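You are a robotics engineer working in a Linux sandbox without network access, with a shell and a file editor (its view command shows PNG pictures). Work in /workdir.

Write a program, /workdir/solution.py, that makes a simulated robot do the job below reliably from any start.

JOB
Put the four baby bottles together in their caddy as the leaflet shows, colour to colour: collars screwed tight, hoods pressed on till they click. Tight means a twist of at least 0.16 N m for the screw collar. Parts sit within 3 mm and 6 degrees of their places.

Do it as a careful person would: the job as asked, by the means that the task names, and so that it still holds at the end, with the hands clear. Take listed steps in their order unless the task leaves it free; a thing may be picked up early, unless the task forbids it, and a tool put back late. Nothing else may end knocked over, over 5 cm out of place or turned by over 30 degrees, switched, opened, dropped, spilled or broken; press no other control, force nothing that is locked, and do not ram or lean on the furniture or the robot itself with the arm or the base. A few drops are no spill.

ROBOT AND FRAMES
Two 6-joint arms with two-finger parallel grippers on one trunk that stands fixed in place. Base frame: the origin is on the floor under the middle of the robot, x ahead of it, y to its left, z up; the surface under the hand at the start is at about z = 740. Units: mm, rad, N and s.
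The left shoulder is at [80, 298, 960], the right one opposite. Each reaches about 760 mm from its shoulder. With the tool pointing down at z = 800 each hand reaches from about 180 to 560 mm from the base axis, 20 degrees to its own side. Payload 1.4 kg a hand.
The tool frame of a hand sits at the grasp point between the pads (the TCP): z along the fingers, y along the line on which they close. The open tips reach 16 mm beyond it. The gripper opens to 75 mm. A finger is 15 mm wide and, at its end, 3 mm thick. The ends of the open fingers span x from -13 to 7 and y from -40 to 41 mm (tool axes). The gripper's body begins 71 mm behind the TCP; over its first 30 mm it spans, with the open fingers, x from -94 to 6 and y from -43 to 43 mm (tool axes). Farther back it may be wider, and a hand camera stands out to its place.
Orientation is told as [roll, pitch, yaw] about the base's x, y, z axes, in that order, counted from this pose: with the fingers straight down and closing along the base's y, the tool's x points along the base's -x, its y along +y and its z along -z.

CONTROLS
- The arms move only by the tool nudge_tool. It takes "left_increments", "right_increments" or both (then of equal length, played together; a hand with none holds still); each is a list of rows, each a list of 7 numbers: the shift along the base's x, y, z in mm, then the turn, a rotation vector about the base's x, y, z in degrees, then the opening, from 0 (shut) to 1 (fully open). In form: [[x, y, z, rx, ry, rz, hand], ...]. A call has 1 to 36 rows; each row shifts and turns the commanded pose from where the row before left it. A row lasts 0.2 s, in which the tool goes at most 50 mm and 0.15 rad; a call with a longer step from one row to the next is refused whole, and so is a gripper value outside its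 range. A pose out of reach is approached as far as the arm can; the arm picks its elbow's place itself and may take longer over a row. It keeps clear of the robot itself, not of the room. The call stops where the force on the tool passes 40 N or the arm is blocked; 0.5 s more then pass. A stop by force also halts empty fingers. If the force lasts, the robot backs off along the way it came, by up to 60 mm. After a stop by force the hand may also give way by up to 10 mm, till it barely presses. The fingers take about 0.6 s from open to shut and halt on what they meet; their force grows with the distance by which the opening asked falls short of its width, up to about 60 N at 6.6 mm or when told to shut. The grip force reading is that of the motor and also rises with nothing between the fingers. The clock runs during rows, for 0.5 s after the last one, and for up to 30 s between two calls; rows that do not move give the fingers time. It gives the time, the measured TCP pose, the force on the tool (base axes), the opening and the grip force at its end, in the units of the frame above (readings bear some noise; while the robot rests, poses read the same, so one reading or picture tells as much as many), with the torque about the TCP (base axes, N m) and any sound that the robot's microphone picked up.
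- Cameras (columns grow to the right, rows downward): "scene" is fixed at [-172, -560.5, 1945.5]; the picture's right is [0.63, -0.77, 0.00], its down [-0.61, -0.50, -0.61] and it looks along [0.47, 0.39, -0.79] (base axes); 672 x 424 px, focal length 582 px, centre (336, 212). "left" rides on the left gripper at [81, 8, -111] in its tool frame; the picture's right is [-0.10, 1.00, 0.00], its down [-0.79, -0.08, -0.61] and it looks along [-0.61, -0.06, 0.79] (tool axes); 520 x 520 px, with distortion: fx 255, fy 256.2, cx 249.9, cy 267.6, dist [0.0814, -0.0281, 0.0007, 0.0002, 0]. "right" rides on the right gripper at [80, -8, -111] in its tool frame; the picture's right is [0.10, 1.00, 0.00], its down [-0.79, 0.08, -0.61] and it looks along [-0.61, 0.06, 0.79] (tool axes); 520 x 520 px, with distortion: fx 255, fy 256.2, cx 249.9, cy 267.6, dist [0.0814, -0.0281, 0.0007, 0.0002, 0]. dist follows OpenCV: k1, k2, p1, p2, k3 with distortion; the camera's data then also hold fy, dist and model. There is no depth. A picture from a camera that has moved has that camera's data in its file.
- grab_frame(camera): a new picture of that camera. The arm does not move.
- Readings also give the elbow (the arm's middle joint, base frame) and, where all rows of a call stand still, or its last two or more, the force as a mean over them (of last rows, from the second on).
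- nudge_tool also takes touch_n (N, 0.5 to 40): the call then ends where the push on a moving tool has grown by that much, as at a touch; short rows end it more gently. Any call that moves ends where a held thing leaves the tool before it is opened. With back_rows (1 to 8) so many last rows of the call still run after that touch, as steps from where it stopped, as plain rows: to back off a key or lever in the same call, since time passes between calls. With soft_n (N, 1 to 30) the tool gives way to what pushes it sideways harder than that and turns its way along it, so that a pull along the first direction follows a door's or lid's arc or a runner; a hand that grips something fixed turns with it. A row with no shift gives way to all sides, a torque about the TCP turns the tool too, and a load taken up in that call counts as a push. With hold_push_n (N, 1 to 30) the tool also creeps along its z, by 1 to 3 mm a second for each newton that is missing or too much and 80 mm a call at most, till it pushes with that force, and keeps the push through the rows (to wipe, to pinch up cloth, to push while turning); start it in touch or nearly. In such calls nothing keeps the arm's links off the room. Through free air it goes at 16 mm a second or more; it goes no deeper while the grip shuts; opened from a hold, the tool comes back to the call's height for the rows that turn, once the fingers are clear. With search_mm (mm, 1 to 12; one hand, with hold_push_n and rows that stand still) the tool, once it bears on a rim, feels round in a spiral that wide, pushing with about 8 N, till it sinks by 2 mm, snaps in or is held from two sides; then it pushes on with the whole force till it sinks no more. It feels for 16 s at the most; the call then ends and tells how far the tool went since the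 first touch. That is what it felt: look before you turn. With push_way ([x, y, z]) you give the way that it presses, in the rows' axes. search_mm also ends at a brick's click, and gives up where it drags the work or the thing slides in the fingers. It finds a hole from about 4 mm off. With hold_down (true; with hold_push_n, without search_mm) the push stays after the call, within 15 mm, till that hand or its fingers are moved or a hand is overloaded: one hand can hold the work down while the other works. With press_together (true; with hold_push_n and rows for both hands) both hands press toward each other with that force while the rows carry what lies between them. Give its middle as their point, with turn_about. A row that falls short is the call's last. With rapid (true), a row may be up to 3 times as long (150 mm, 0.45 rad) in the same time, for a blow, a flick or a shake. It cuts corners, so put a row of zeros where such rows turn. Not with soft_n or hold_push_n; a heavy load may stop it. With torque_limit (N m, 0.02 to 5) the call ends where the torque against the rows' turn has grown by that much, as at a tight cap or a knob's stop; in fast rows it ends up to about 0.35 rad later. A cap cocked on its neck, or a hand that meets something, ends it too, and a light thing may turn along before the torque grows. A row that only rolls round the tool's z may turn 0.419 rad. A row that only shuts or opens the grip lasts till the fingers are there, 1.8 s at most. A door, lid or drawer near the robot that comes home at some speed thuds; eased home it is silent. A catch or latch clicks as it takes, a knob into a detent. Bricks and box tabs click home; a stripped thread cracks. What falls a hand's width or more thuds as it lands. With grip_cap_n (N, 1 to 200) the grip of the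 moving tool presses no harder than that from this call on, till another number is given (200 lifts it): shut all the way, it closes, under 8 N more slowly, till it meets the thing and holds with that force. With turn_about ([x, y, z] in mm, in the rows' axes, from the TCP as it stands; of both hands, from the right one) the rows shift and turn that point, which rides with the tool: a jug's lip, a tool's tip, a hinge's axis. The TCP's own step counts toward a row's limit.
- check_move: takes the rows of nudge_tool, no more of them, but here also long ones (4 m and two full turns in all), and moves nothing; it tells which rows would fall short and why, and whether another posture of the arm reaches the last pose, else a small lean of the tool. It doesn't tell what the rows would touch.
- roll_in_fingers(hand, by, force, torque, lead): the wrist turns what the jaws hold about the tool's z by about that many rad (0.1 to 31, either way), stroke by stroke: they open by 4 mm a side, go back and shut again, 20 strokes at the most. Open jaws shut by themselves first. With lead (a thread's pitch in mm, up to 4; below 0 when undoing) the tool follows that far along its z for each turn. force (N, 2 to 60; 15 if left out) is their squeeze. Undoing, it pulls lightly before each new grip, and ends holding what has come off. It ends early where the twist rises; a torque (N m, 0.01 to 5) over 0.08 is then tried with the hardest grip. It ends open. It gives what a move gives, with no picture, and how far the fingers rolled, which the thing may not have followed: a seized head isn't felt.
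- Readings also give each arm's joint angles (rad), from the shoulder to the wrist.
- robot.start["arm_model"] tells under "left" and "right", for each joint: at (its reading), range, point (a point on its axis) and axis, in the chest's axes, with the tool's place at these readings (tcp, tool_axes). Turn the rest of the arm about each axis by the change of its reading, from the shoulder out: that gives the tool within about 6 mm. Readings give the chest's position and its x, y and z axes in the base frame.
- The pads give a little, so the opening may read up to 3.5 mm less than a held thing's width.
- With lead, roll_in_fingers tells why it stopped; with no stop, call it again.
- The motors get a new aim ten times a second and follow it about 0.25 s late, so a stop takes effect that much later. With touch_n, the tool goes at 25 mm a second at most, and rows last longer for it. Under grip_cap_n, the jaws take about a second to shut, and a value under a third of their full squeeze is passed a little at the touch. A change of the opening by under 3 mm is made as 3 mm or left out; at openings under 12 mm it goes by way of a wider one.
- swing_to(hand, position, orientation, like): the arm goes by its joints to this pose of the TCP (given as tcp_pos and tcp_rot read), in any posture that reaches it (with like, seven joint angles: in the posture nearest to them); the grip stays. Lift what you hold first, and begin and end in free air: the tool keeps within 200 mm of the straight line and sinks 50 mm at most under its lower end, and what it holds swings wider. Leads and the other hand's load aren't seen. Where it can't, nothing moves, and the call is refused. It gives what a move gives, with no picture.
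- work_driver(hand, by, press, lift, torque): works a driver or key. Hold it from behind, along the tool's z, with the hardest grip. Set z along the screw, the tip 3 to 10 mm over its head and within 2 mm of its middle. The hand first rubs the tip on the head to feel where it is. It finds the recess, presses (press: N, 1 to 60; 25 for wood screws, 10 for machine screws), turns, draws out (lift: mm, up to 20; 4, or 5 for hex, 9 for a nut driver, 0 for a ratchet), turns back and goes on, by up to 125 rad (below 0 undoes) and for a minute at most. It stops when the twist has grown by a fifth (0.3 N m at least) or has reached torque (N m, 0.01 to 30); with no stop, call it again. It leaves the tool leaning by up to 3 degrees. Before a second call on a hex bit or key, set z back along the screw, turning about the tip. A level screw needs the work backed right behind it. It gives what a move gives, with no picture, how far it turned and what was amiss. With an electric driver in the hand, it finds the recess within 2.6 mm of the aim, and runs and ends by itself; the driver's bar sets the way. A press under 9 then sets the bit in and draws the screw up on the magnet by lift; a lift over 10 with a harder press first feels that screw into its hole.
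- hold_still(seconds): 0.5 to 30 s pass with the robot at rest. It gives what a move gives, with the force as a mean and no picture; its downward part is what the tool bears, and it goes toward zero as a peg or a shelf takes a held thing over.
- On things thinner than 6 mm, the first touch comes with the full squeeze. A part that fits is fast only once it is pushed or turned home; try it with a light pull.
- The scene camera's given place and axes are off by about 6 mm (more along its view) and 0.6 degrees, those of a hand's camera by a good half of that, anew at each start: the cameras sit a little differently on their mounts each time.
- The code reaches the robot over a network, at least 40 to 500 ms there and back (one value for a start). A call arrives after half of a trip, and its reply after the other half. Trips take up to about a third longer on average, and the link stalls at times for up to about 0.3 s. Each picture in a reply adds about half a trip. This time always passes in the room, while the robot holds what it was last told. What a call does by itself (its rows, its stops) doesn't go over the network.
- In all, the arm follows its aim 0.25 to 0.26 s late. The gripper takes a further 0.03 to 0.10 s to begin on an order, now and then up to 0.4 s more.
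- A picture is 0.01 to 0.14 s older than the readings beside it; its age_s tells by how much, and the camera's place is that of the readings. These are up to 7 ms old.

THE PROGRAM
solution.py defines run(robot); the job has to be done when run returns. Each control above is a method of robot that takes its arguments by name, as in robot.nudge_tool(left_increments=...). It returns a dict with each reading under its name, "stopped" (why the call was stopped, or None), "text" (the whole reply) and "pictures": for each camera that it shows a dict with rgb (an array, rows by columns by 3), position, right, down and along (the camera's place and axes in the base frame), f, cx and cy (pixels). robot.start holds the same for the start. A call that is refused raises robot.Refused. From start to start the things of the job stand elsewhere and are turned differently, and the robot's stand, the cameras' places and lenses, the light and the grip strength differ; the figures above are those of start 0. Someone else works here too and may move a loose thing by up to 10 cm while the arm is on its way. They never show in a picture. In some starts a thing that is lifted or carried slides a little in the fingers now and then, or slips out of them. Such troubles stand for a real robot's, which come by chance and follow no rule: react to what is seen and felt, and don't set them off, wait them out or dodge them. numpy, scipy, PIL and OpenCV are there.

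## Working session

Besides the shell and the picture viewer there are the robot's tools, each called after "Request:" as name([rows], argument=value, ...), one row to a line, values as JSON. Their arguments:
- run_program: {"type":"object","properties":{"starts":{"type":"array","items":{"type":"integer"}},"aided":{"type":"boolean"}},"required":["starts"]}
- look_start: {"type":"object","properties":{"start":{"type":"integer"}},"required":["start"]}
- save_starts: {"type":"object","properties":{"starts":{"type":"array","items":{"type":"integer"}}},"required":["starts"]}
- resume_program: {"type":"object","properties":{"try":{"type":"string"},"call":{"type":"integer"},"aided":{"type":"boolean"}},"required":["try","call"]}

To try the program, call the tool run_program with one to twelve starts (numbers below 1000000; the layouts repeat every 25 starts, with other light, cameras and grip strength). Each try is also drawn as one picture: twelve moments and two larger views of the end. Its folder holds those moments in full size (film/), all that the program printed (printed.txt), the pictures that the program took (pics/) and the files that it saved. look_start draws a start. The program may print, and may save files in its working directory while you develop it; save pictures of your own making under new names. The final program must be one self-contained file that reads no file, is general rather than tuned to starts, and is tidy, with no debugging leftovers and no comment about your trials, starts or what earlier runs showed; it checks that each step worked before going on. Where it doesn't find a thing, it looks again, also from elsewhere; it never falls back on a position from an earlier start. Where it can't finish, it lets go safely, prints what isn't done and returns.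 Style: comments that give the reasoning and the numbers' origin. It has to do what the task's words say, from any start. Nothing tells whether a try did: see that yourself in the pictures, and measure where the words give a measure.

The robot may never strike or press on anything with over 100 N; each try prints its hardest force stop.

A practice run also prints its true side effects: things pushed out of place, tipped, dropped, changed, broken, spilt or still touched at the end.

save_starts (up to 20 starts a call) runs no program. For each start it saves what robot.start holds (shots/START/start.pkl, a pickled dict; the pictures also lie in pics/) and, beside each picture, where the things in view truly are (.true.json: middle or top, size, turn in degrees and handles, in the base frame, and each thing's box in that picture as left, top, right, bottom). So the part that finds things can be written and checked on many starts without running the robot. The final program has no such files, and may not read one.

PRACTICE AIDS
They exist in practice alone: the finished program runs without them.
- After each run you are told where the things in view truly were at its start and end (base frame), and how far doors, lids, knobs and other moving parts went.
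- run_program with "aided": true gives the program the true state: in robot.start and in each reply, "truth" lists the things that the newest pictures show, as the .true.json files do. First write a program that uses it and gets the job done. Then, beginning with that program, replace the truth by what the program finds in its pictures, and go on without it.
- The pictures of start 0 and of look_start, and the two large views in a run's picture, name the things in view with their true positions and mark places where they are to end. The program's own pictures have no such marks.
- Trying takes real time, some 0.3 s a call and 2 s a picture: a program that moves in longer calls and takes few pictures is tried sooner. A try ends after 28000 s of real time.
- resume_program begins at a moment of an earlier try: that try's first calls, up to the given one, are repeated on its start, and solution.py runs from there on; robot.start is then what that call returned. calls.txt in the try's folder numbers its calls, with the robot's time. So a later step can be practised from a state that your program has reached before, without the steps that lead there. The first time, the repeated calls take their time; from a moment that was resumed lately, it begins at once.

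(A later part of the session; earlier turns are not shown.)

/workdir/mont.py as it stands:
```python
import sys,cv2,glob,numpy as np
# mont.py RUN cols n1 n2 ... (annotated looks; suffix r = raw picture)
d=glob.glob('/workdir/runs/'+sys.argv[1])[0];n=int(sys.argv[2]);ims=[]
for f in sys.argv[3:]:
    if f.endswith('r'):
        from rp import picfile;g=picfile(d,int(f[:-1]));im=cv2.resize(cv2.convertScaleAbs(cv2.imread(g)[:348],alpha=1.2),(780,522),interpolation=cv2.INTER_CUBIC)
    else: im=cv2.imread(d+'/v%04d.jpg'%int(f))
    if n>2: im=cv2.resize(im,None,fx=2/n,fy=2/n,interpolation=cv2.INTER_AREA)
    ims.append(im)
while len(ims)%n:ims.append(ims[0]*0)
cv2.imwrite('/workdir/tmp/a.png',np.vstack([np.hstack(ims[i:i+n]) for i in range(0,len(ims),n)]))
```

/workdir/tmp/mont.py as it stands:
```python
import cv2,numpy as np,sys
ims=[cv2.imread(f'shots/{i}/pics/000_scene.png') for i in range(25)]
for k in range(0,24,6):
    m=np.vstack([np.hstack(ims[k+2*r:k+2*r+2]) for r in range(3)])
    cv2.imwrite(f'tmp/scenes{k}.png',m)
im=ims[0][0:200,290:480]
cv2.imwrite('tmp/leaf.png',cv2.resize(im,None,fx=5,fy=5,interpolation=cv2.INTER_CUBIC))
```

```bash
cd /workdir && cat src/5_arm.py; cat src/4_room.py
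```

```text
# --------------------------------------------------------------------------- moving an arm

# Measured by pressing on the table: each joint is a spring (N m per rad) that stays short of
# its aim by a band of friction (rad).  A call stops as blocked at 0.175 rad off the aim.
STIFFNESS = np.array([80.0, 80, 80, 10, 10, 10])
FRICTION = np.array([2.7, 7.5, 4.5, 4.0, 4.2, 4.0]) / 1000
MOST_BEND = .157
# An aim that rocks ever less leaves each joint in the middle of its band.  The first swing goes up.
ROCKING = np.outer([2.2, -1.9, 1.6, -1.3, 1, -.7, 0], FRICTION * (1, -1, 1, -1, 1, 1))
OPEN = 75.0


class Trouble(Exception):
    """A step did not work out; the job looks at what is there and plans anew."""


def bend(side, q, press):
    """How far past q the joints have to aim for the tool to press down with this force."""
    return -levers(side, q)[..., 2, :] / 1000 * press / STIFFNESS


def most_press(side, q):
    with np.errstate(divide="ignore"):
        return ((MOST_BEND - FRICTION) / abs(bend(side, q, 1.0))).min(-1)


def margins(q):
    """How far each joint is from the end of its range; below 0 where there is no posture."""
    return np.nan_to_num(np.minimum(q - LOW, HIGH - q), nan=-1)


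def between(start, goal, count):
    shares = np.arange(1, count + 1)[:, None] / count
    return pose(turn(shares * turn_of(goal[:3, :3] @ start[:3, :3].T)) @ start[:3, :3],
                start[:3, 3] + shares * (goal[:3, 3] - start[:3, 3]))


def gap(a, b):
    """The distance and the angle between poses."""
    return norm(a[..., :3, 3] - b[..., :3, 3]), norm(turn_of(a[..., :3, :3] @ np.swapaxes(b[..., :3, :3], -1, -2)))


class Arm:
    """One arm, moved in true coordinates as the map has them."""

    def __init__(self, robot, side, world, snapped):
        self.robot, self.side, self.world, self.snapped = robot, side, world, snapped
        self.handled = None                         # the kind and colour of the part that it went for last
        self.read(robot.start)
        self.aim, self.aim_known = self.q, False    # the posture that the motors are asked for
        self.sag, self.pushed = np.zeros(6), np.zeros(6)
        self.opening, self.load, self.parked = OPEN, None, False
        self.back = None                            # the way out, while the fingers are round something

    def read(self, reply):
        self.q = np.delete(np.array(reply[self.side + "_joint angles"], float), 2)
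        self.width = reply[self.side + "_grip_width"]
        self.listen(reply)

    def listen(self, reply):
        if any("heard" in line and "snap" in line for line in reply["text"].splitlines()):
            self.snapped.add(self.handled)

    @property
    def tool(self):
        return self.world.tool(self.side, self.q)

    def play(self, aims, **options):
        """Send the motors through these postures, one to a row.  Gives why it stopped, if it did."""
        aims = np.clip(aims, LOW + (.01, .01, .13, .01, .01, .01), HIGH - .01)
        steps = [self.aim]
        for aim in aims:                            # a row goes 50 mm and 0.15 rad at the most
            distance, angle = gap(*chain(self.side, np.array([steps[-1], aim]))[0])
            steps += list(np.linspace(steps[-1], aim, 2 + int(max(distance / 45, angle / .135)))[1:])
        tools = chain(self.side, np.array(steps))[0]
        turns = turn_of(tools[1:, :3, :3] @ np.swapaxes(tools[:-1, :3, :3], 1, 2))
        rows = np.c_[np.diff(tools[:, :3, 3], axis=0), np.degrees(turns), np.full(len(turns), self.opening / OPEN)]
        self.parked = False
        for first in range(0, len(rows), 36):
            reply = self.robot.nudge_tool(**{self.side + "_increments": rows[first:first + 36].tolist()}, **options)
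            self.read(reply)
            if reply["stopped"] or "out of reach" in reply["text"]:
                # The robot then aims at where the hand is, and no longer where the rows left it.
                self.aim, self.aim_known, self.pushed = self.q, False, np.zeros(6)
                return reply["stopped"] or "out of reach"
            self.aim = steps[min(first + 36, len(rows))]
        return None

    def follow(self, path, press=0.0, **options):
        """Make the joints read along a path, pressing down with `press` (a number, or one for each step)."""
        goal, slack, aims = self.q, self.aim - self.q - self.pushed, []
        for q, force in zip(path, np.broadcast_to(press, len(path))):
            moving = abs(q - goal) > .0016          # one step of the joints' encoders
            slack = np.where(moving, self.sag + FRICTION * np.sign(q - goal), slack)
            goal, self.pushed = np.where(moving, q, goal), bend(self.side, q, force)
            aims.append(goal + slack + self.pushed)
        return self.play(aims, **options)

    def joints(self, tools):
        path = np.array([self.world.joints(self.side, tool) for tool in tools])
        if (margins(path) < (.01, .01, .12, .01, .01, .01)).any():
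            raise Trouble("a place is out of reach")
        return path

    def must(self, stop):
        if stop:
            raise Trouble(f"the {self.side} arm stopped: {stop}")

    def straight(self, goal, step):
        """The postures on a straight way to a pose, `step` mm to a row."""
        distance, angle = gap(self.tool, goal)
        return self.joints(between(self.tool, goal, 1 + int(max(distance / step, angle / .06))))

    def line(self, goal, step=10.0):
        self.must(self.follow(self.straight(goal, step)))

    def near(self, goal, sideways, height):
        error = self.tool[:3, 3] - goal[:3, 3]
        return norm(error[:2]) < sideways and abs(error[2]) < height and gap(self.tool, goal)[1] < .015

    def settle(self, goal, sideways=1.3, height=1.3, step=8.0):
        """Go to a pose through free air, and try again till the readings agree.  Each try scatters by 0.6 mm."""
        before = np.inf
        for _ in range(5):
            if self.near(goal, sideways, height):
                break
            path = self.straight(goal, step)
            self.must(self.play(np.vstack([path, path[-1] + ROCKING]) + self.sag))
            error = gap(self.tool, goal)[0]
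            # In free air each try halves the error, and the shoulder stays within twice its friction.
            if error > max(7, .8 * before) and abs(self.aim - self.q)[:2].max() > 2 * FRICTION[1]:
                self.sag = np.zeros(6)
                self.relax()
                self.must("something is in the way")
            before = error
            sag = self.sag + .5 * (path[-1] - self.q)
            self.sag = np.clip(sag, -.02, .02)
            if (sag != self.sag).any():             # more than any sag: the aim is not where it was thought to be
                self.aim, self.aim_known = self.aim - (sag - self.sag), False

    def leave(self):
        """Draw the fingers off what they are round, as far as the arm can."""
        back, self.back = self.back, None
        if back is None:
            return
        shifts = np.array([.05, .12, .22, .35, .5, .67, .84, 1])[:, None] * back + 2 * UP
        path = np.array([self.world.joints(self.side, tool) for tool in shifted(self.tool, shifts)])
        path = path[np.cumprod((margins(path) > (.01, .01, .12, .01, .01, .01)).all(1)) > 0]
        if len(path):
            self.follow(path)

    def relax(self):
        """Take the strain out of the arm, so that it does not jump when the fingers open."""
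        self.pushed = np.zeros(6)
        self.play([self.q + self.sag])

    def open(self, width):
        self.opening = min(width, OPEN)
        self.play([self.aim])

    def shut(self, force):
        self.opening = 0.0
        self.play([self.aim], grip_cap_n=force)

    def find_aim(self):
        """Rows are steps from the last aim, which is only roughly known at the start and after a stop."""
        tool = chain(self.side, self.q)[0]
        try:
            self.read(self.robot.swing_to(
                hand=self.side, position=tool[:3, 3].tolist(), like=np.insert(self.q, 2, 0).tolist(),
                orientation=Rotation.from_matrix(tool[:3, :3] @ DOWN).as_euler("xyz").tolist()))
        except self.robot.Refused:
            return
        self.aim, self.aim_known, self.sag = solve_chain(self.side, tool), True, np.zeros(6)

    def route(self, goal, room):
        """Postures from here to the goal: up, across and down, as low as the room allows."""
        load = self.load.body.points(self.load.inside) if self.load else np.zeros((0, 3))
        width = max(self.width, self.opening)
        points = np.vstack([hand_points(self.side, width)[0], load])
        ends = np.array([self.q, goal])
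        lowest = apply(self.world.tool(self.side, ends), points)[..., 2].min(1) - TABLE
        best, best_lack = None, np.inf
        for level in (0, 70, 105, 135, 165, 195, 225, 255, 290):
            corners = [ends[0], *(raised(q, max(0, level - low)) for q, low in zip(ends, lowest)), ends[1]]
            path = np.vstack([np.linspace(a, b, 2 + int(abs(b - a).max() / .015)) for a, b in zip(corners, corners[1:])])
            tools = self.world.tool(self.side, path)
            clear = room.clearance(self.side, path, width, load)
            distance, angle = gap(tools[1:], tools[:-1])
            way = np.r_[0, np.cumsum(np.maximum(distance, 290 * np.maximum(angle, abs(np.diff(path, axis=0)).max(1))))]
            # 25 mm from everything, but for the two ends, which may lie nearer to things.
            wanted = np.minimum.reduce([np.full(len(way), 25), clear[0] - 3 + way / 8, clear[-1] - 3 + (way[-1] - way) / 8])
            lack = (wanted - clear).max()
            if lack < best_lack - 2:
                best, best_lack = (path, way), lack
            if lack <= 0:
                break
        path, way = best
        marks = [0.0]                               # 34 mm to a row, easing in and out
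        while marks[-1] < way[-1]:
            marks.append(marks[-1] + min(34, 10 + .6 * marks[-1], 5 + .4 * (way[-1] - marks[-1])))
        return np.stack([np.interp(marks[1:] or marks, way, column) for column in path.T], 1)

    def travel(self, goal, room):
        """Go through free air to a posture."""
        self.must(self.follow(self.route(goal, room)))
        if not self.aim_known:
            self.find_aim()

    def park(self, room):
        """Wait high up at the arm's own side, out of the other's way."""
        if not self.parked:
            self.opening = OPEN
            self.travel(np.array([-.87, .05, 1.7, 1.25, np.pi / 2, 0]), room)
            self.parked = True


# --------------------------------------------------------------------------- free space

CELL, CORNER, CELLS = 2.5, np.array([100.0, -720.0]), (340, 576)
CORNERS = np.array([(-1, -1, 0), (1, -1, 0), (1, 1, 0), (-1, 1, 0)])


def cells_of(points):
    """Row and column of the top-down grid for points in the room."""
    index = np.rint((points[..., :2] - CORNER) / CELL).astype(int)
    return np.clip(index[..., 0], 0, CELLS[0] - 1), np.clip(index[..., 1], 0, CELLS[1] - 1)


def footprint(points, canvas=None, value=1):
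    canvas = np.zeros(CELLS, np.uint8) if canvas is None else canvas
    fill(canvas, ((points[..., :2] - CORNER) / CELL).reshape(-1, 2)[:, ::-1], value)
    return canvas


def distance_to(mask):
    return np.minimum(cv2.distanceTransform(1 - mask.astype(np.uint8), cv2.DIST_L2, 5), 1000) * CELL


def widened(mask, margin):
    """The mask grown by a margin in mm, or shrunk by a negative one."""
    return distance_to(mask) <= margin if margin > 0 else distance_to(mask == 0) > -margin


def caddy_pose(cups):
    """The caddy's middle and heading (its x runs along the cups), from the cups' positions."""
    way = (np.arange(4) - 1.5) @ cups
    return pose(about(2, np.arctan2(way[1], way[0])), np.r_[cups.mean(0)[:2], TABLE])


def plate_of(caddy):
    return apply(caddy, CORNERS * PLATE)


def rings_of(layers, position, axis, count=16):
    """For each solid of a body, the points of its profile's circles."""
    angles = np.linspace(0, 2 * np.pi, count, endpoint=False)
    for solid in solids_of(layers, position, axis):
        radius, height = solid.profile[1:-1].T[..., None]
        yield apply(solid.pose, np.stack([radius * np.cos(angles), radius * np.sin(angles), height + 0 * angles], -1))


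class Ground:
    """The white things on the table that are no parts: the drying rack and the leaflet's board.

    A cell is clear of them once bare wood has been seen through it, at the table's level or at
    the level of the rack's top.
    """

    def __init__(self):
        self.points = np.stack(np.meshgrid(*(CORNER[i] + CELL * np.arange(CELLS[i]) for i in (0, 1)), indexing="ij"), -1)
        self.wood, self.pale = np.zeros((2, 2) + CELLS, bool)
        self.plates = np.zeros(CELLS, np.uint8)     # wherever the caddy's white base has stood
        self.table = np.ones(CELLS, bool)
        self.rack = np.eye(4)                       # its pose; inside the robot's stand till it is seen

    def carve(self, view, camera, solids):
        covered = view.blank()
        for solid in solids:
            solid.paint(view, covered)
        usable = 1 - grow(covered, 3)
        wood, pale = (1 - grow(1 - view.wood, 1)) & usable, view.pale & usable
        for level, height in enumerate((3, RACK[2] - 8)):
            rows, columns = np.nonzero(self.table & ~self.wood[0] & ~self.wood[level])
            points = apply(inverse(camera), np.c_[self.points[rows, columns], np.full(len(rows), TABLE + height)])
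            pixels = view.project(points)
            seen = view.shows(pixels) & (points[:, 2] > 30) & (norm(points) < 650)
            x, y = np.rint(pixels[seen]).astype(int).T
            self.wood[level, rows[seen], columns[seen]] |= wood[y, x] > 0
            self.pale[level, rows[seen], columns[seen]] |= pale[y, x] > 0

    def outline_table(self):
        _, labels, stats, _ = cv2.connectedComponentsWithStats(widened(self.wood[0], -15).astype(np.uint8))
        self.table = widened(footprint(self.points[labels == 1 + stats[1:, cv2.CC_STAT_AREA].argmax()]), 5)

    def heights(self):
        white = self.pale[0] & ~self.wood[0] & self.table & ~widened(self.plates, 8)
        solid = widened(widened(white, 8), -8)
        # Only the board is over 110 mm across.  It faces the robot and leans back by some 40 degrees.
        board = solid & widened(widened(solid, -55), 80)
        depth = np.cumsum(widened(board, 3), 0) * CELL
        heights = (np.minimum(24 * np.ceil(1.5 * depth / 24), 240) * (depth > 0)).astype(np.uint8)
        frame = widened(widened(white & ~self.wood[1] & ~board, -7), 7)
        if frame.any():
            self.fit_rack(frame, ~self.wood[0])
            for box in RACK_FOOT, RACK:
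                footprint(apply(self.rack, CORNERS * box), heights, int(box[2]))
        return heights

    def fit_rack(self, frame, foot):
        """Lay the rack over the cells that its frame and its foot may cover.  What sticks out is left aside."""
        _, labels, stats, _ = cv2.connectedComponentsWithStats(widened(frame, 8).astype(np.uint8))
        inside = frame & (labels == 1 + stats[1:, cv2.CC_STAT_AREA].argmax())
        for _ in range(6):
            points = self.points[inside]
            way = np.linalg.eigh(np.cov(points.T))[1][:, 1]
            self.rack = pose(about(2, np.arctan2(way[1], way[0])), np.r_[points.mean(0), TABLE])
            inside = foot & (footprint(apply(self.rack, CORNERS * (RACK_FOOT + 4))) > 0)

    def off_rack(self, points):
        """The shortest level shifts from the rack's frame to these points."""
        own = apply(inverse(self.rack), points) * (1, 1, 0)
        return (own - own.clip(-RACK, RACK)) @ self.rack[:3, :3].T


def hand_points(side, width):
    """Points over the hand's surface (tool axes), the fingers' first, and how many those are."""
    fingers = []
    for z in (16, 8, 0, -11, -23, -37, -52, -67):
        back, thick = -7.5 - .645 * (16 - z), np.interp(z, (-67, -52, -15, 16), (23, 22, 6, 3))
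        for sign in (-1, 1):
            fingers += [(x, sign * (width / 2 + thick), z) for x in np.linspace(back, 7.5, 3 if z > -30 else 4)]
            fingers += [(x, sign * width / 2, z) for x in (back, 7.5)]
    body = [(x, y, z) for x in (-94, -69, -44, -19, 6) for y in (-43, -14, 14, 43) for z in (-71, -101)]
    wrist = [(-44 + r * np.cos(a), r * np.sin(a), z) for r, z in ((36, -130), (42, -160), (42, -195))
             for a in np.arange(8) * np.pi / 4]
    camera = apply(MOUNT[side], np.array([(x, y, z) for x in (-21, 0, 21) for y in (-21, 21) for z in (1, -24)], float))
    return np.vstack([fingers, body, wrist, camera, [(45, 0, -125), (15, 0, -125)]]), len(fingers)


def wrist_points(side, postures):
    """Points over the two motors behind the wrist's centre and the end of the forearm."""
    _, axes, points = chain(side, postures)
    x, y = SIDE[side] * axes[..., 4, :], axes[..., 3, :]
    motors = [(a, b, c) for a in (38, 69, 100) for b in (-30, 0, 30) for c in (-30, 30)]
    motors += [(a, b, c) for a in (-30, 40) for b in (-36, 36) for c in (44, 74, 104)]
    back = unit(points[..., 2, :] - points[..., 3, :])
    forearm = [(a, b, 32) for a in (40, 80, 120) for b in (-32, 0, 32)]
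    return np.concatenate([apply(pose(np.stack([x, y, cross(x, y)], -1), points[..., 4, :]), np.array(motors, float)),
                           apply(pose(np.stack([back, y, cross(y, back)], -1), points[..., 3, :]), np.array(forearm, float))], -2)


class Room:
    """The distance to the nearest obstacle, up to FAR, for any point over the table."""

    FAR, LAYER = 30, 3.0

    def __init__(self, world, fixed, bodies, caddy, shunned):
        self.world, self.shunned = world, shunned
        pieces = [(np.array([(x, y) for x in (0, 135) for y in (-190, 190)]), 220)]     # the robot's trunk
        if caddy is not None:
            pieces.append((plate_of(caddy), PLATE[2]))
        for body in bodies:
            for rings in rings_of(body.layers, body.position, body.axis):
                pieces += [(pair, pair[..., 2].max() - TABLE) for pair in map(np.vstack, zip(rings, rings[1:]))]
        drawn = np.zeros(CELLS, np.uint8)
        for points, top in sorted(pieces, key=lambda piece: piece[1]):
            footprint(points, drawn, int(np.clip(4 * round(top / 4), 4, 252)))
        self.heights = np.maximum(fixed, drawn)
        levels = np.flatnonzero(np.bincount(self.heights.ravel()))[1:]
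        beside = [np.minimum(distance_to(self.heights >= level), self.FAR).astype(np.uint8) for level in levels]
        self.field = np.full((int((240 + self.FAR) / self.LAYER) + 2,) + CELLS, self.FAR, np.uint8)
        for index, layer in enumerate(self.field):
            for level, distance in zip(levels, beside):
                above = max(index * self.LAYER - level, 0)
                if above < self.FAR:
                    np.minimum(layer, cv2.LUT(distance, np.hypot(np.arange(256), above).clip(0, 255).astype(np.uint8)), layer)
                if above == 0:
                    break

    def distance(self, points):
        layer = np.clip(np.rint((points[..., 2] - TABLE) / self.LAYER).astype(int), 0, len(self.field) - 1)
        return self.field[(layer, *cells_of(points))].astype(float)

    def clearance(self, side, postures, width, load=None):
        """The least distance from the hand, its load and the wrist to anything, in each posture."""
        points, fingers = hand_points(side, width)
        points = apply(self.world.tool(side, postures), points if load is None else np.vstack([points, load]))
        errors = self.world.errors[side]
        wrist = apply(self.world.ends(side, errors)[0], wrist_points(side, postures + self.world.rough_error(errors)))
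        points = np.concatenate([points, wrist], -2)
        height = points[..., 2] - TABLE
        height[..., :fingers] *= 4                  # the fingers have to work 3 mm over the table
        least = np.minimum(self.distance(points), height).min(-1)
        # The robot keeps five balls round the hand out of a box round its stand (fitted to check_move's
        # answers).  It goes by its aim, which lies up to 9 mm from the readings.
        core = apply(chain(side, postures)[0], np.array([(0, 0, 0), (-44, 0, -85), (-90, 0, -85), (80, 0, -110), -WRIST]))
        barred = norm(np.maximum(abs(core) - (165, 406, 848), 0)) < np.add((15, 75, 46, 18, 40), 9)
        return np.where(barred.any(-1), -1, least)
```

```bash
cd /workdir && W=260 ./lg 053_start10 186 245; cat wrap.py | head -150
```

```text
 186 342 shut 53.4 20.8
 187 343 line [-0.6 -0.4 11.9] w 53.4
 188 343 look l n2 load ok in [60.1 0.2 33.4] a-66.9 w53.4 at [529.5 324.8 759.4] T [-1.5 -4.8 0.6] tilt 0 0.83/135 0.85/135 | Xpurple bottle [532.8 326.9 740.] t0 s25 T [-4.8 -6.9 20.] tilt 0
 188 343 put q [89. 128. 76. 24. 246. 68.]
 190 349 look l n1 sig [0.6 0.5 0.4] load ok in [60.2 0. 33.3] a-67.3 w53.4 at [556.3 -128.1 785.6] T [-5.4 -3. 0.4] tilt 1 0.97/126 0.98/127 | -purple cup [560.5 -130.6 740.8] t0 s28 T [-3.8 -4.3 -0.8] tilt 0
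 194 359 settle 3 off [-0.8 1.1 -2.2]
 195 359 look l n2 sig [0.3 0.1 0.2] load ok in [60.3 -0. 33.3] a-67.4 w53.4 at [559.2 -128.9 774.7] T [-6.3 -4.2 0.3] tilt 1 0.95/103 0.95/102 | +purple cup [560.4 -130.6 740.8] t0 s29 T [-3.8 -4.2 -0.8] tilt 0
 198 363 look l n1 sig [0.3 0.1 0.2] load ok in [60.4 0. 33.1] a-67.5 w53.4 at [561. -130.5 778.4] T [-7.3 -2.8 0.6] tilt 2 0.98/113 0.98/112 | +purple cup [560.4 -130.6 740.8] t0 s30 T [-3.8 -4.2 -0.8] tilt 0
 199 367 line [0.4 -0.8 -0.5] w 53.4
 203 371 look l n5 | +purple cup [556.7 -131.5 740.8] t0 s31 T [-0. -3.3 -0.8] tilt 0 | +purple bottle [561.4 -131.3 748.2] t0 s2 T [-4.4 -3.7 -0.2] tilt 0
 203 371 == fit bottle real 250 wait 203
 203 371 seated False [4.7 0.2 7.3] purple bottle [561.4 -131.3 748.2] t0 s2
 203 371 inspect [561.4 -131.3 748.2]
 206 384 look r n8 | +purple cup [563.1 -129.4 740.8] t0 s32 T [-6.4 -5.5 -0.8] tilt 0 | +purple bottle [560.9 -131.2 748.4] t0 s3 T [-3.9 -3.8 -0.4] tilt 0
 208 388 look r n9 | +purple cup [560.6 -131.7 740.8] t0 s33 T [-4. -3.2 -0.8] tilt 0 | +purple bottle [560.9 -131.2 748.4] t0 s4 T [-3.9 -3.8 -0.4] tilt 0
 208 388 seated True [0.3 0.5 7.6] purple bottle [560.9 -131.2 748.4] t0 s4
 208 388 == fit bottle real 258 wait 209
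 208 388 == fit vent real 258 wait 209
 208 388 search
 208 388 take grip 2.7 lean 42.0 open 36 cost 0.5 0.4 seat [522.2 29.1 847.9]
 208 388 approach right blue vent [431.7 -336. 759.5] t79 s11 q [33. 78. 194. 50. 225. -141.]
 210 394 look r n4 | +blue vent [432. -335.8 759.9] t81 s12 T [-5.2 -3. -0.4] tilt 82
 212 397 look r n3 | +blue vent [432. -335.9 759.9] t82 s13 T [-5.2 -2.9 -0.4] tilt 82
 214 400 look r n3 | +blue vent [431.9 -335.9 759.7] t82 s14 T [-5.1 -2.9 -0.2] tilt 82
 217 405 look r n3 | +blue vent [431.9 -335.9 759.7] t82 s15 T [-5.1 -2.9 -0.2] tilt 82
 218 407 shut 23.4 12.0
 219 409 line [-1.4 24.3 -96.8] w 23.4
 220 410 line [0.4 26.2 -80.2] w 23.4
 221 410 look r n2 load ok in [8.5 -0. 18.5] a-42.6 w23.4 at [432.8 -310.7 778.6] T [-5. -3.1 0.9] tilt 82 0.90/155 0.90/155 | Xblue vent [431.9 -335.9 759.7] t82 s15 T [-4.1 22.1 19.8] tilt 82
 221 410 put q [62. 73. 140. 29. 158. -1.]
 223 416 look r n3 sig [0.5 0.5 0.6] load UNSEEN in [8.5 -0. 18.5] a-42.6 w23.1 at [521.4 29.7 945.2] T [25.3 22. 0.3] tilt 28 - 0.70/99 | -pink bottle [522.2 29.1 747.9] t0 s6 T [-3.2 -3.1 0.1] tilt 0
 228 430 settle 4 off [-0. 0.7 2.]
 229 430 look r n3 sig [0.4 0.3 0.4] load ok in [1.9 0.2 22.9] a-3.9 w23.1 at [528.4 35.6 862.9] T [28.6 26.9 0.1] tilt 42 - 1.00/59 | -pink bottle [522.2 29.1 747.9] t0 s6 T [-4.3 -5.1 0.1] tilt 1
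 229 430 TROUBLE a place is out of reach
 231 432 look r n3 sig [0.4 0.4 0.5] load ok in [2. 0.3 22.9] a-3.1 w23.1 at [526. 33. 949.] T [28.7 26.2 -0.6] tilt 41 0.65/66 0.66/67 | -pink bottle [522.2 29.1 747.9] t0 s6 T [-4.2 -5.1 0.1] tilt 0
 231 432 put q [-5. 103. 144. 112. 110. 52.]
 231 432 TROUBLE a place is out of reach
 232 432 look r n3 load ok in [1.9 0.3 23.] a-2.5 w23.1 at [526.5 33.2 949.4] T [28.2 26. -0.1] tilt 41 0.72/72 0.69/68
 232 432 put q [58. 92. 164. 91. 218. -84.]
 232 432 TROUBLE a place is out of reach
 233 432 look r n3 load ok in [1.9 0.3 23.] a-2.6 w23.1 at [526.7 33.2 950.1] T [28. 26.1 0.3] tilt 41 0.68/68 0.65/64
 233 432 put q [73. 102. 144. 116. 206. -75.]
 233 432 TROUBLE a place is out of reach
 234 432 look r n3 load ok in [1.9 0.3 23.] a-2.4 w23.1 at [527. 33.2 950.6] T [28.7 26.1 0.8] tilt 41 0.67/67 0.63/62
 234 432 put q [122. 120. 101. 101. 228. -95.]
 234 432 TROUBLE a place is out of reach
 235 432 look r n3 load ok in [1.9 0.3 23.1] a-2.3 w23.1 at [527.2 33.2 950.9] T [28.5 26.1 0.5] tilt 41 0.67/68 0.67/66
 235 432 put q [99. 73. 201. 52. 222. -131.]
 237 489 look r n8 load UNSEEN in [1.9 0.3 23.1] a-2.3 w23.1 at [362.2 -113.2 820.9] T [-11.1 -3.9 -8.7] tilt 21 - 0.54/44
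 240 496 TROUBLE the right arm stopped: something is in the way
 241 496 look r n8 load UNSEEN in [1.9 0.3 23.1] a-2.3 w23.1 at [361.1 -114.9 819.7] T [-10.3 -3.7 -7.8] tilt 22 - 0.59/47
 241 496 put q [104. 118. 104. 106. 221. -125.]
 241 496 TROUBLE a place is out of reach
 242 496 look r n8 load UNSEEN in [1.9 0.3 23.1] a-2.3 w23.1 at [361.2 -115. 819.5] T [-9.9 -3.3 -7.8] tilt 23 - 0.61/49
 242 496 put q [-19. 66. 220. 35. 98. 131.]
 244 522 !! stopped in row 10 (right hand): the arm was blocked (forearm on something outside); the commanded pose is now the measured one []
 244 522 TROUBLE the right arm stopped: stopped in row 10 (right hand): the arm was blocked (forearm on something outside); the commanded pose is now the measured one
 245 522 look r n3 load UNSEEN in [1.9 0.3 23.1] a-2.3 w23.1 at [404.5 -220.6 873.7] T [11.7 -12.6 -6.] tilt 23 - -
 245 522 put q [87. 65. 218. 45. 222. -149.]


# =========================================================================== development only
import pickle, time, functools, os, sys, traceback
np.set_printoptions(precision=1, suppress=True, linewidth=200)
cv2.setNumThreads(1)
NM = {'baby bottle': 'bottle', 'vent tube': 'vent', 'teat': 'teat', 'screw collar': 'collar', 'bottle hood': 'hood'}
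class Proxy:
    def __init__(s, robot, n=0):
        s.robot, s.n, s.start, s.Refused, s.clock, s.truth, s.wait = robot, n, robot.start, robot.Refused, robot.start['clock'], None, 0
        s.log = open('log.txt', 'w', buffering=1)
    def __getattr__(s, name):
        def call(**k):
            t = time.time()
            r = getattr(s.robot, name)(**k)
            s.wait += time.time() - t
            s.n += 1
            s.clock = r.get('clock', s.clock)
            if 'truth' in r and name == 'grab_frame': s.truth = r['truth']
            if name != 'grab_frame': s.last = r
            extra = [l for l in r['text'].split('\n') if 'heard' in l or 'reach' in l]
            if r.get('stopped') or extra: L('  !!', r.get('stopped'), extra)
            return r
        return call
def L(*a):
    print(f'{P.n:4d} {P.clock:6.0f}', *a, file=P.log)
def truths(tr):
    out = []
    for t in tr or []:
        c = np.array(t['centre'], float); y = np.radians(t['yaw'])
        if 'caddy' in t['name']: out += [('cup', np.r_[c[:2] + (k - 1.5) * 82 * np.array([np.cos(y), np.sin(y)]), 740], 0) for k in range(4)]
        elif t['name'] in NM:
            k = NM[t['name']]; a = np.radians(t['tilt']); a = np.array([np.sin(a) * np.sin(y), -np.sin(a) * np.cos(y), np.cos(a)])
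            out.append((k, c + a * {'vent': 32.3, 'bottle': -50, 'teat': -20, 'collar': -9, 'hood': -24}[k], t['tilt']))
    return out
def tr(kind, pos):
    c = [t for t in truths(P.truth) if t[0] == kind]
    if not c: return ''
    t = min(c, key=lambda t: norm(t[1] - pos))
    return f'true-est {t[1] - pos} tilt {t[2]}' if norm(t[1] - pos) < 120 else ''
def B(b): return f'{b.colour} {b.kind} {b.position} t{np.degrees(np.arccos(b.axis[2].clip(-1, 1))):.0f} s{b.seen}{"a" * b.askew}'
def hook(cls, name, before=None, after=None):
    f = getattr(cls, name)
    @functools.wraps(f)
    def g(s, *a, **k):
        if before: before(s, *a, **k)
        r = f(s, *a, **k)
        if after: after(s, r, *a, **k)
        return r
    setattr(cls, name, g)
FOCUS = []
def after_look(s, view, arm, astray=None):
    w = s.world; n = sum(b.last == w.looks for b in w.bodies); t = f'  look {arm.side[0]} n{n}'
    if arm.load:
        l = arm.load; l.position, l.axis = l.inside; p = apply(arm.tool, l.position[None])[0]
        for b in FOCUS:
            if b in w.bodies:
                cam, mo = w.camera(arm.side, arm.q); R_ = w.relative(arm.side, cam, mo, b, p)[:3]; R_ = cam[:3, :3] @ R_; t += f' sig {np.sqrt(np.diag(R_ @ w.covariance @ R_.T))}'
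        t += f' load {"ok" if l.ok else "UNSEEN"} in {l.position} a{np.degrees(np.arctan2(l.axis[0], -l.axis[2])):.1f} w{arm.width} at {p} {tr(l.body.kind, p)} {" ".join(DBG[-2:])}'
    for b in FOCUS:
        t += f' | {"+" if s.sees(b) else "-" if b in w.bodies else "X"}{B(b)} {tr(b.kind, b.position)}'
    L(t)
    f = 1.5; im = cv2.resize(np.clip(view.image * 1.2, 0, 255).astype(np.uint8)[:, :, ::-1], None, fx=f, fy=f, interpolation=cv2.INTER_CUBIC)
    cam = w.camera(arm.side, arm.q)[0]; A = {b: S for b, S in w.ahead(view, cam).items()}
    if arm.load: A[arm.load] = solids_of(arm.load.body.layers, *arm.load.in_view(w.mounts[arm.side]))
    al = [x for S in A.values() for x in S]
    for b, S in A.items():
        for x in S:
            if x.colour and x.middle[2] < 330:
                for p in view.project(open_outline(view, x, al)[0])[::2]:
                    cv2.circle(im, tuple(((p + .5) * f).astype(int)), 1, (255, 255, 255) if (b.ok if b is arm.load else b.last == w.looks) else (0, 0, 255), -1)
    cv2.putText(im, str(P.n), (5, 20), 0, .7, (0, 255, 255), 2)
    cv2.imwrite(f'v{P.n:04d}.jpg', im, [cv2.IMWRITE_JPEG_QUALITY, 80])
    QLOG.write(repr((P.n, arm.side, arm.q.tolist(), arm.width)) + '\n')
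def focus(*b): FOCUS[:] = [x for x in b if x]
def save(s, name):
    rob = s.robot; s.robot = None
    for a in s.arms.values(): a.robot = None
    lenses = s.lenses; s.lenses = {}
    import copy, gzip
    for k, v in lenses.items():
        v = s.lenses[k] = copy.copy(v); v.masks = v.soft = v.pale = v.wood = None; v.image = np.zeros(v.image.shape[:2] + (0,))
    pts = s.ground.points; s.ground.points = None
    class Pk(pickle.Pickler):
        def persistent_id(_, o):
            if isinstance(o, type) and globals().get(o.__name__) is o and o.__name__ != 'Rotation': return o.__name__
            if isinstance(o, Grip):
                for k, v in GRIPS.items():
                    if o in v: return (k, v.index(o))
    try:
        with gzip.open(name, 'wb', 1) as f: Pk(f).dump(plain(s))
    except Exception as e: L('save failed', e)
    s.robot, s.lenses, s.ground.points = rob, lenses, pts
    for a in s.arms.values(): a.robot = rob
def plain(s):
    # objects -> nested dicts, so that no class has to be importable
    memo = {}
    def go(o):
        if isinstance(o, (Job, Map, Ground, Arm, Body, View, Load)):
            if id(o) not in memo:
                memo[id(o)] = d = {'__c': type(o).__name__}; d.update({k: go(v) for k, v in vars(o).items()})
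            return memo[id(o)]
        if isinstance(o, dict): return {k: go(v) for k, v in o.items()}
        if isinstance(o, list): return [go(v) for v in o]
        return o
    return go(s)
def restore(name, robot=None):
    import gzip
    class Up(pickle.Unpickler):
        def persistent_load(_, k): return GRIPS[k[0]][k[1]]
    memo = {}
    def go(o):
        if isinstance(o, dict) and '__c' in o:
            if id(o) not in memo:
                c = globals()[o['__c']]; memo[id(o)] = x = c.__new__(c)
                if c is Body: x.__init__(o['kind'], o['colour'], o['position'], o['axis'])
                if c is Job and robot: x.__init__(robot)
                vars(x).update({k: go(v) for k, v in o.items() if k != '__c'})
            return memo[id(o)]
        if isinstance(o, dict): return {k: go(v) for k, v in o.items()}
        if isinstance(o, list): return [go(v) for v in o]
        return o
    s = go(Up(gzip.open(name)).load()); s.robot = robot; s.ground.points = Ground().points
    for a in s.arms.values(): a.robot = robot; a.snapped = vars(s).setdefault("snapped", set()); vars(a).setdefault("handled", None)
    vars(s.ground).setdefault("rack", np.eye(4))
    s.world.cups = s.cups; vars(s.world).setdefault('caddy_missed', 0); vars(s).setdefault('caddy_ready', False)
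    for c, b in vars(s).pop('stacks', {}).items(): s.world.remove(s.cups[c]); s.cups[c] = b; b.layers.append(('cup', c, -8.0))
    return s
def ck(s, *a):
    save(s, f'ck{P.n:04d}.pk'); L('==', *a, f'real {time.time() - T0:.0f} wait {P.wait:.0f}')
def lean(hop): return np.degrees(hop.source.options[hop.option][0].grip.leans[hop.source.options[hop.option][1]]).round()
DBG = []
def install():
    hook(Load, 'fitted', after=lambda s, r, *a: DBG.append(f'{r[0].support:.2f}/{r[0].count}' if r[0] else '-'))
    hook(Load, 'check', after=lambda s, r, *a: setattr(s, 'ok', r))
    hook(Bench, 'look', after=after_look)
    hook(Bench, 'approach', lambda s, arm, body, tool, back: (focus(body), L(' approach', arm.side, B(body), 'q', (100 * s.world.joints(arm.side, tool)).round())))
    hook(Bench, 'take', lambda s, arm, hop: L(' take grip', hop.grip.height, 'lean', lean(hop), 'open', round(hop.opening), 'cost', hop.source.cost[hop.option].round(1), hop.target.cost[hop.option].round(1), 'seat' if hop.target.base else 'RELAY', hop.target.position), lambda s, r, *a: focus())
    hook(Bench, 'put', lambda s, arm, st, tool, back: (focus(st.base), L(' put q', (100 * s.world.joints(arm.side, tool)).round())))
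    hook(Map, 'add', after=lambda s, r, b, c: b.seen and FOCUS.append(b))
    hook(Arm, 'shut', after=lambda s, r, f: L('  shut', s.width, P.last[s.side + '_gripper_force']))
    hook(Arm, 'settle', lambda s, *a, **k: setattr(P, 'n0', P.n), lambda s, r, goal, *a, **k: P.n > P.n0 + 2 and L('  settle', P.n - P.n0, 'off', s.tool[:3, 3] - goal[:3, 3]))
    hook(Arm, 'line', after=lambda s, r, *a, **k: s.load and FOCUS and L('  line', apply(s.tool, s.load.inside[0][None])[0] - (FOCUS[0].position + SEATS[s.load.body.kind][0] * UP), 'w', s.width))
    hook(Job, 'twist', after=lambda s, r, arm, collar, st, **k: L('  twist', r, k, B(collar), tr('collar', collar.position)))
    hook(Arm, 'follow', after=lambda s, r, path, press=0, **k: np.any(press) and L('  press', np.max(press), len(path), 'F', P.last[s.side + '_force'], 'M', P.last[s.side + '_moment'], 'tcp', s.tool[:3, 3], 'w', s.width))
    hook(Bench, 'search', lambda s, *a, **k: (focus(), L(' search')))
    hook(Bench, 'inspect', lambda s, p, *a: L(' inspect', p))
    hook(Bench, 'find_caddy', lambda s: (focus(*list(s.cups.values())[::3]), L(' find_caddy')), lambda s, r: L(' caddy', s.caddy()[:2, 3], np.degrees(turn_of(s.caddy()[:3, :3])[2]).round(), 'home', np.array(gap(s.caddy(), s.home)) * (1, 57.3)))
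    hook(Job, 'slide_caddy', lambda s, g: L(' slide_caddy', g[:2, 3], np.degrees(turn_of(g[:3, :3])[2]).round()))
    hook(Job, 'return_caddy', lambda s: ck(s, 'return_caddy'))
```

View /workdir/runs/053_start10/film.png

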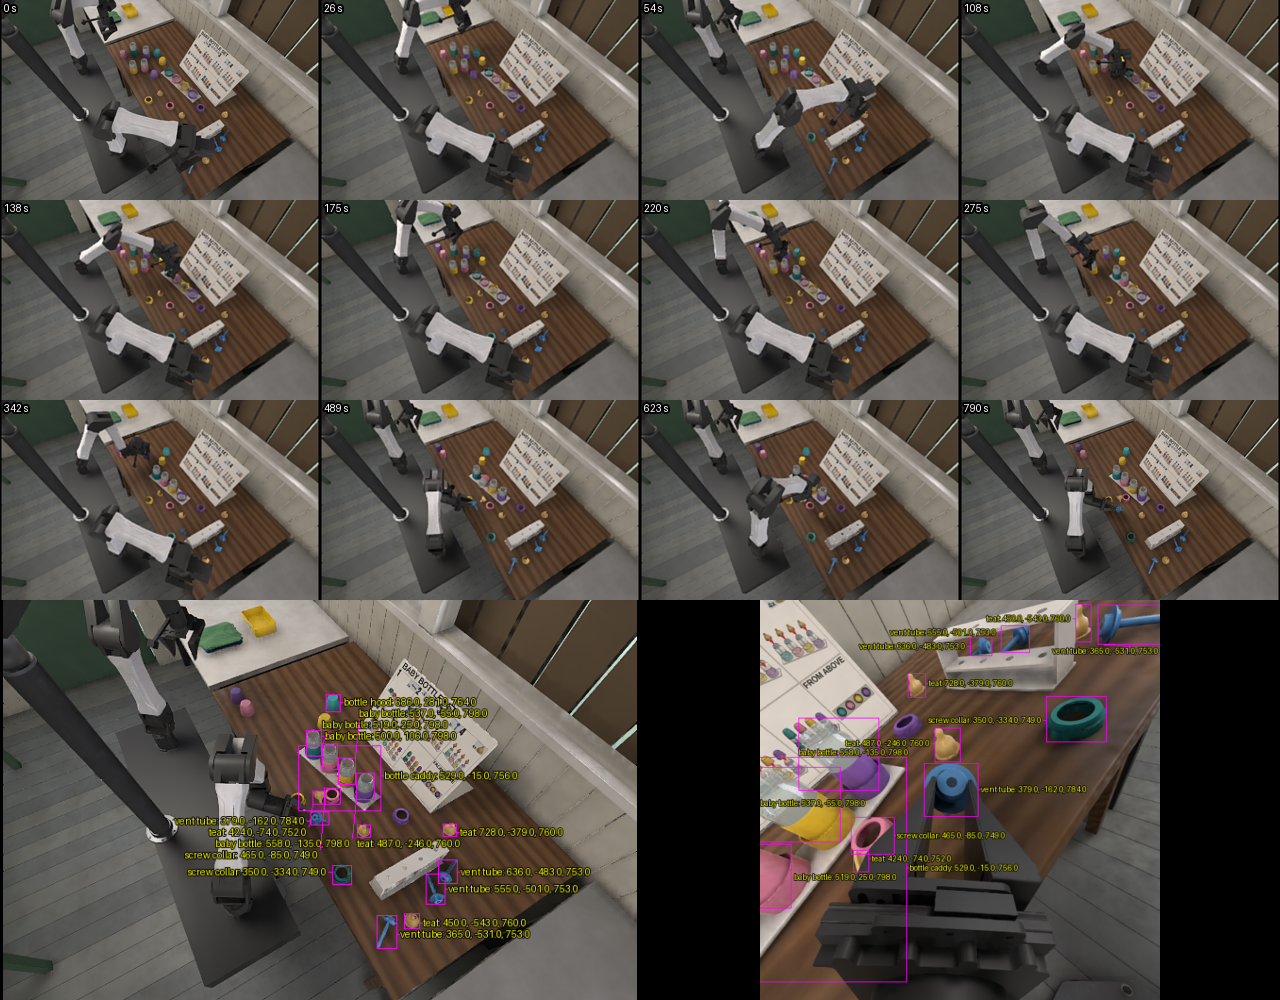

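```bash
cd /workdir && ./py mont.py 053_start10 3 217 221 223 229 231 237
```

```text
(no output)
```

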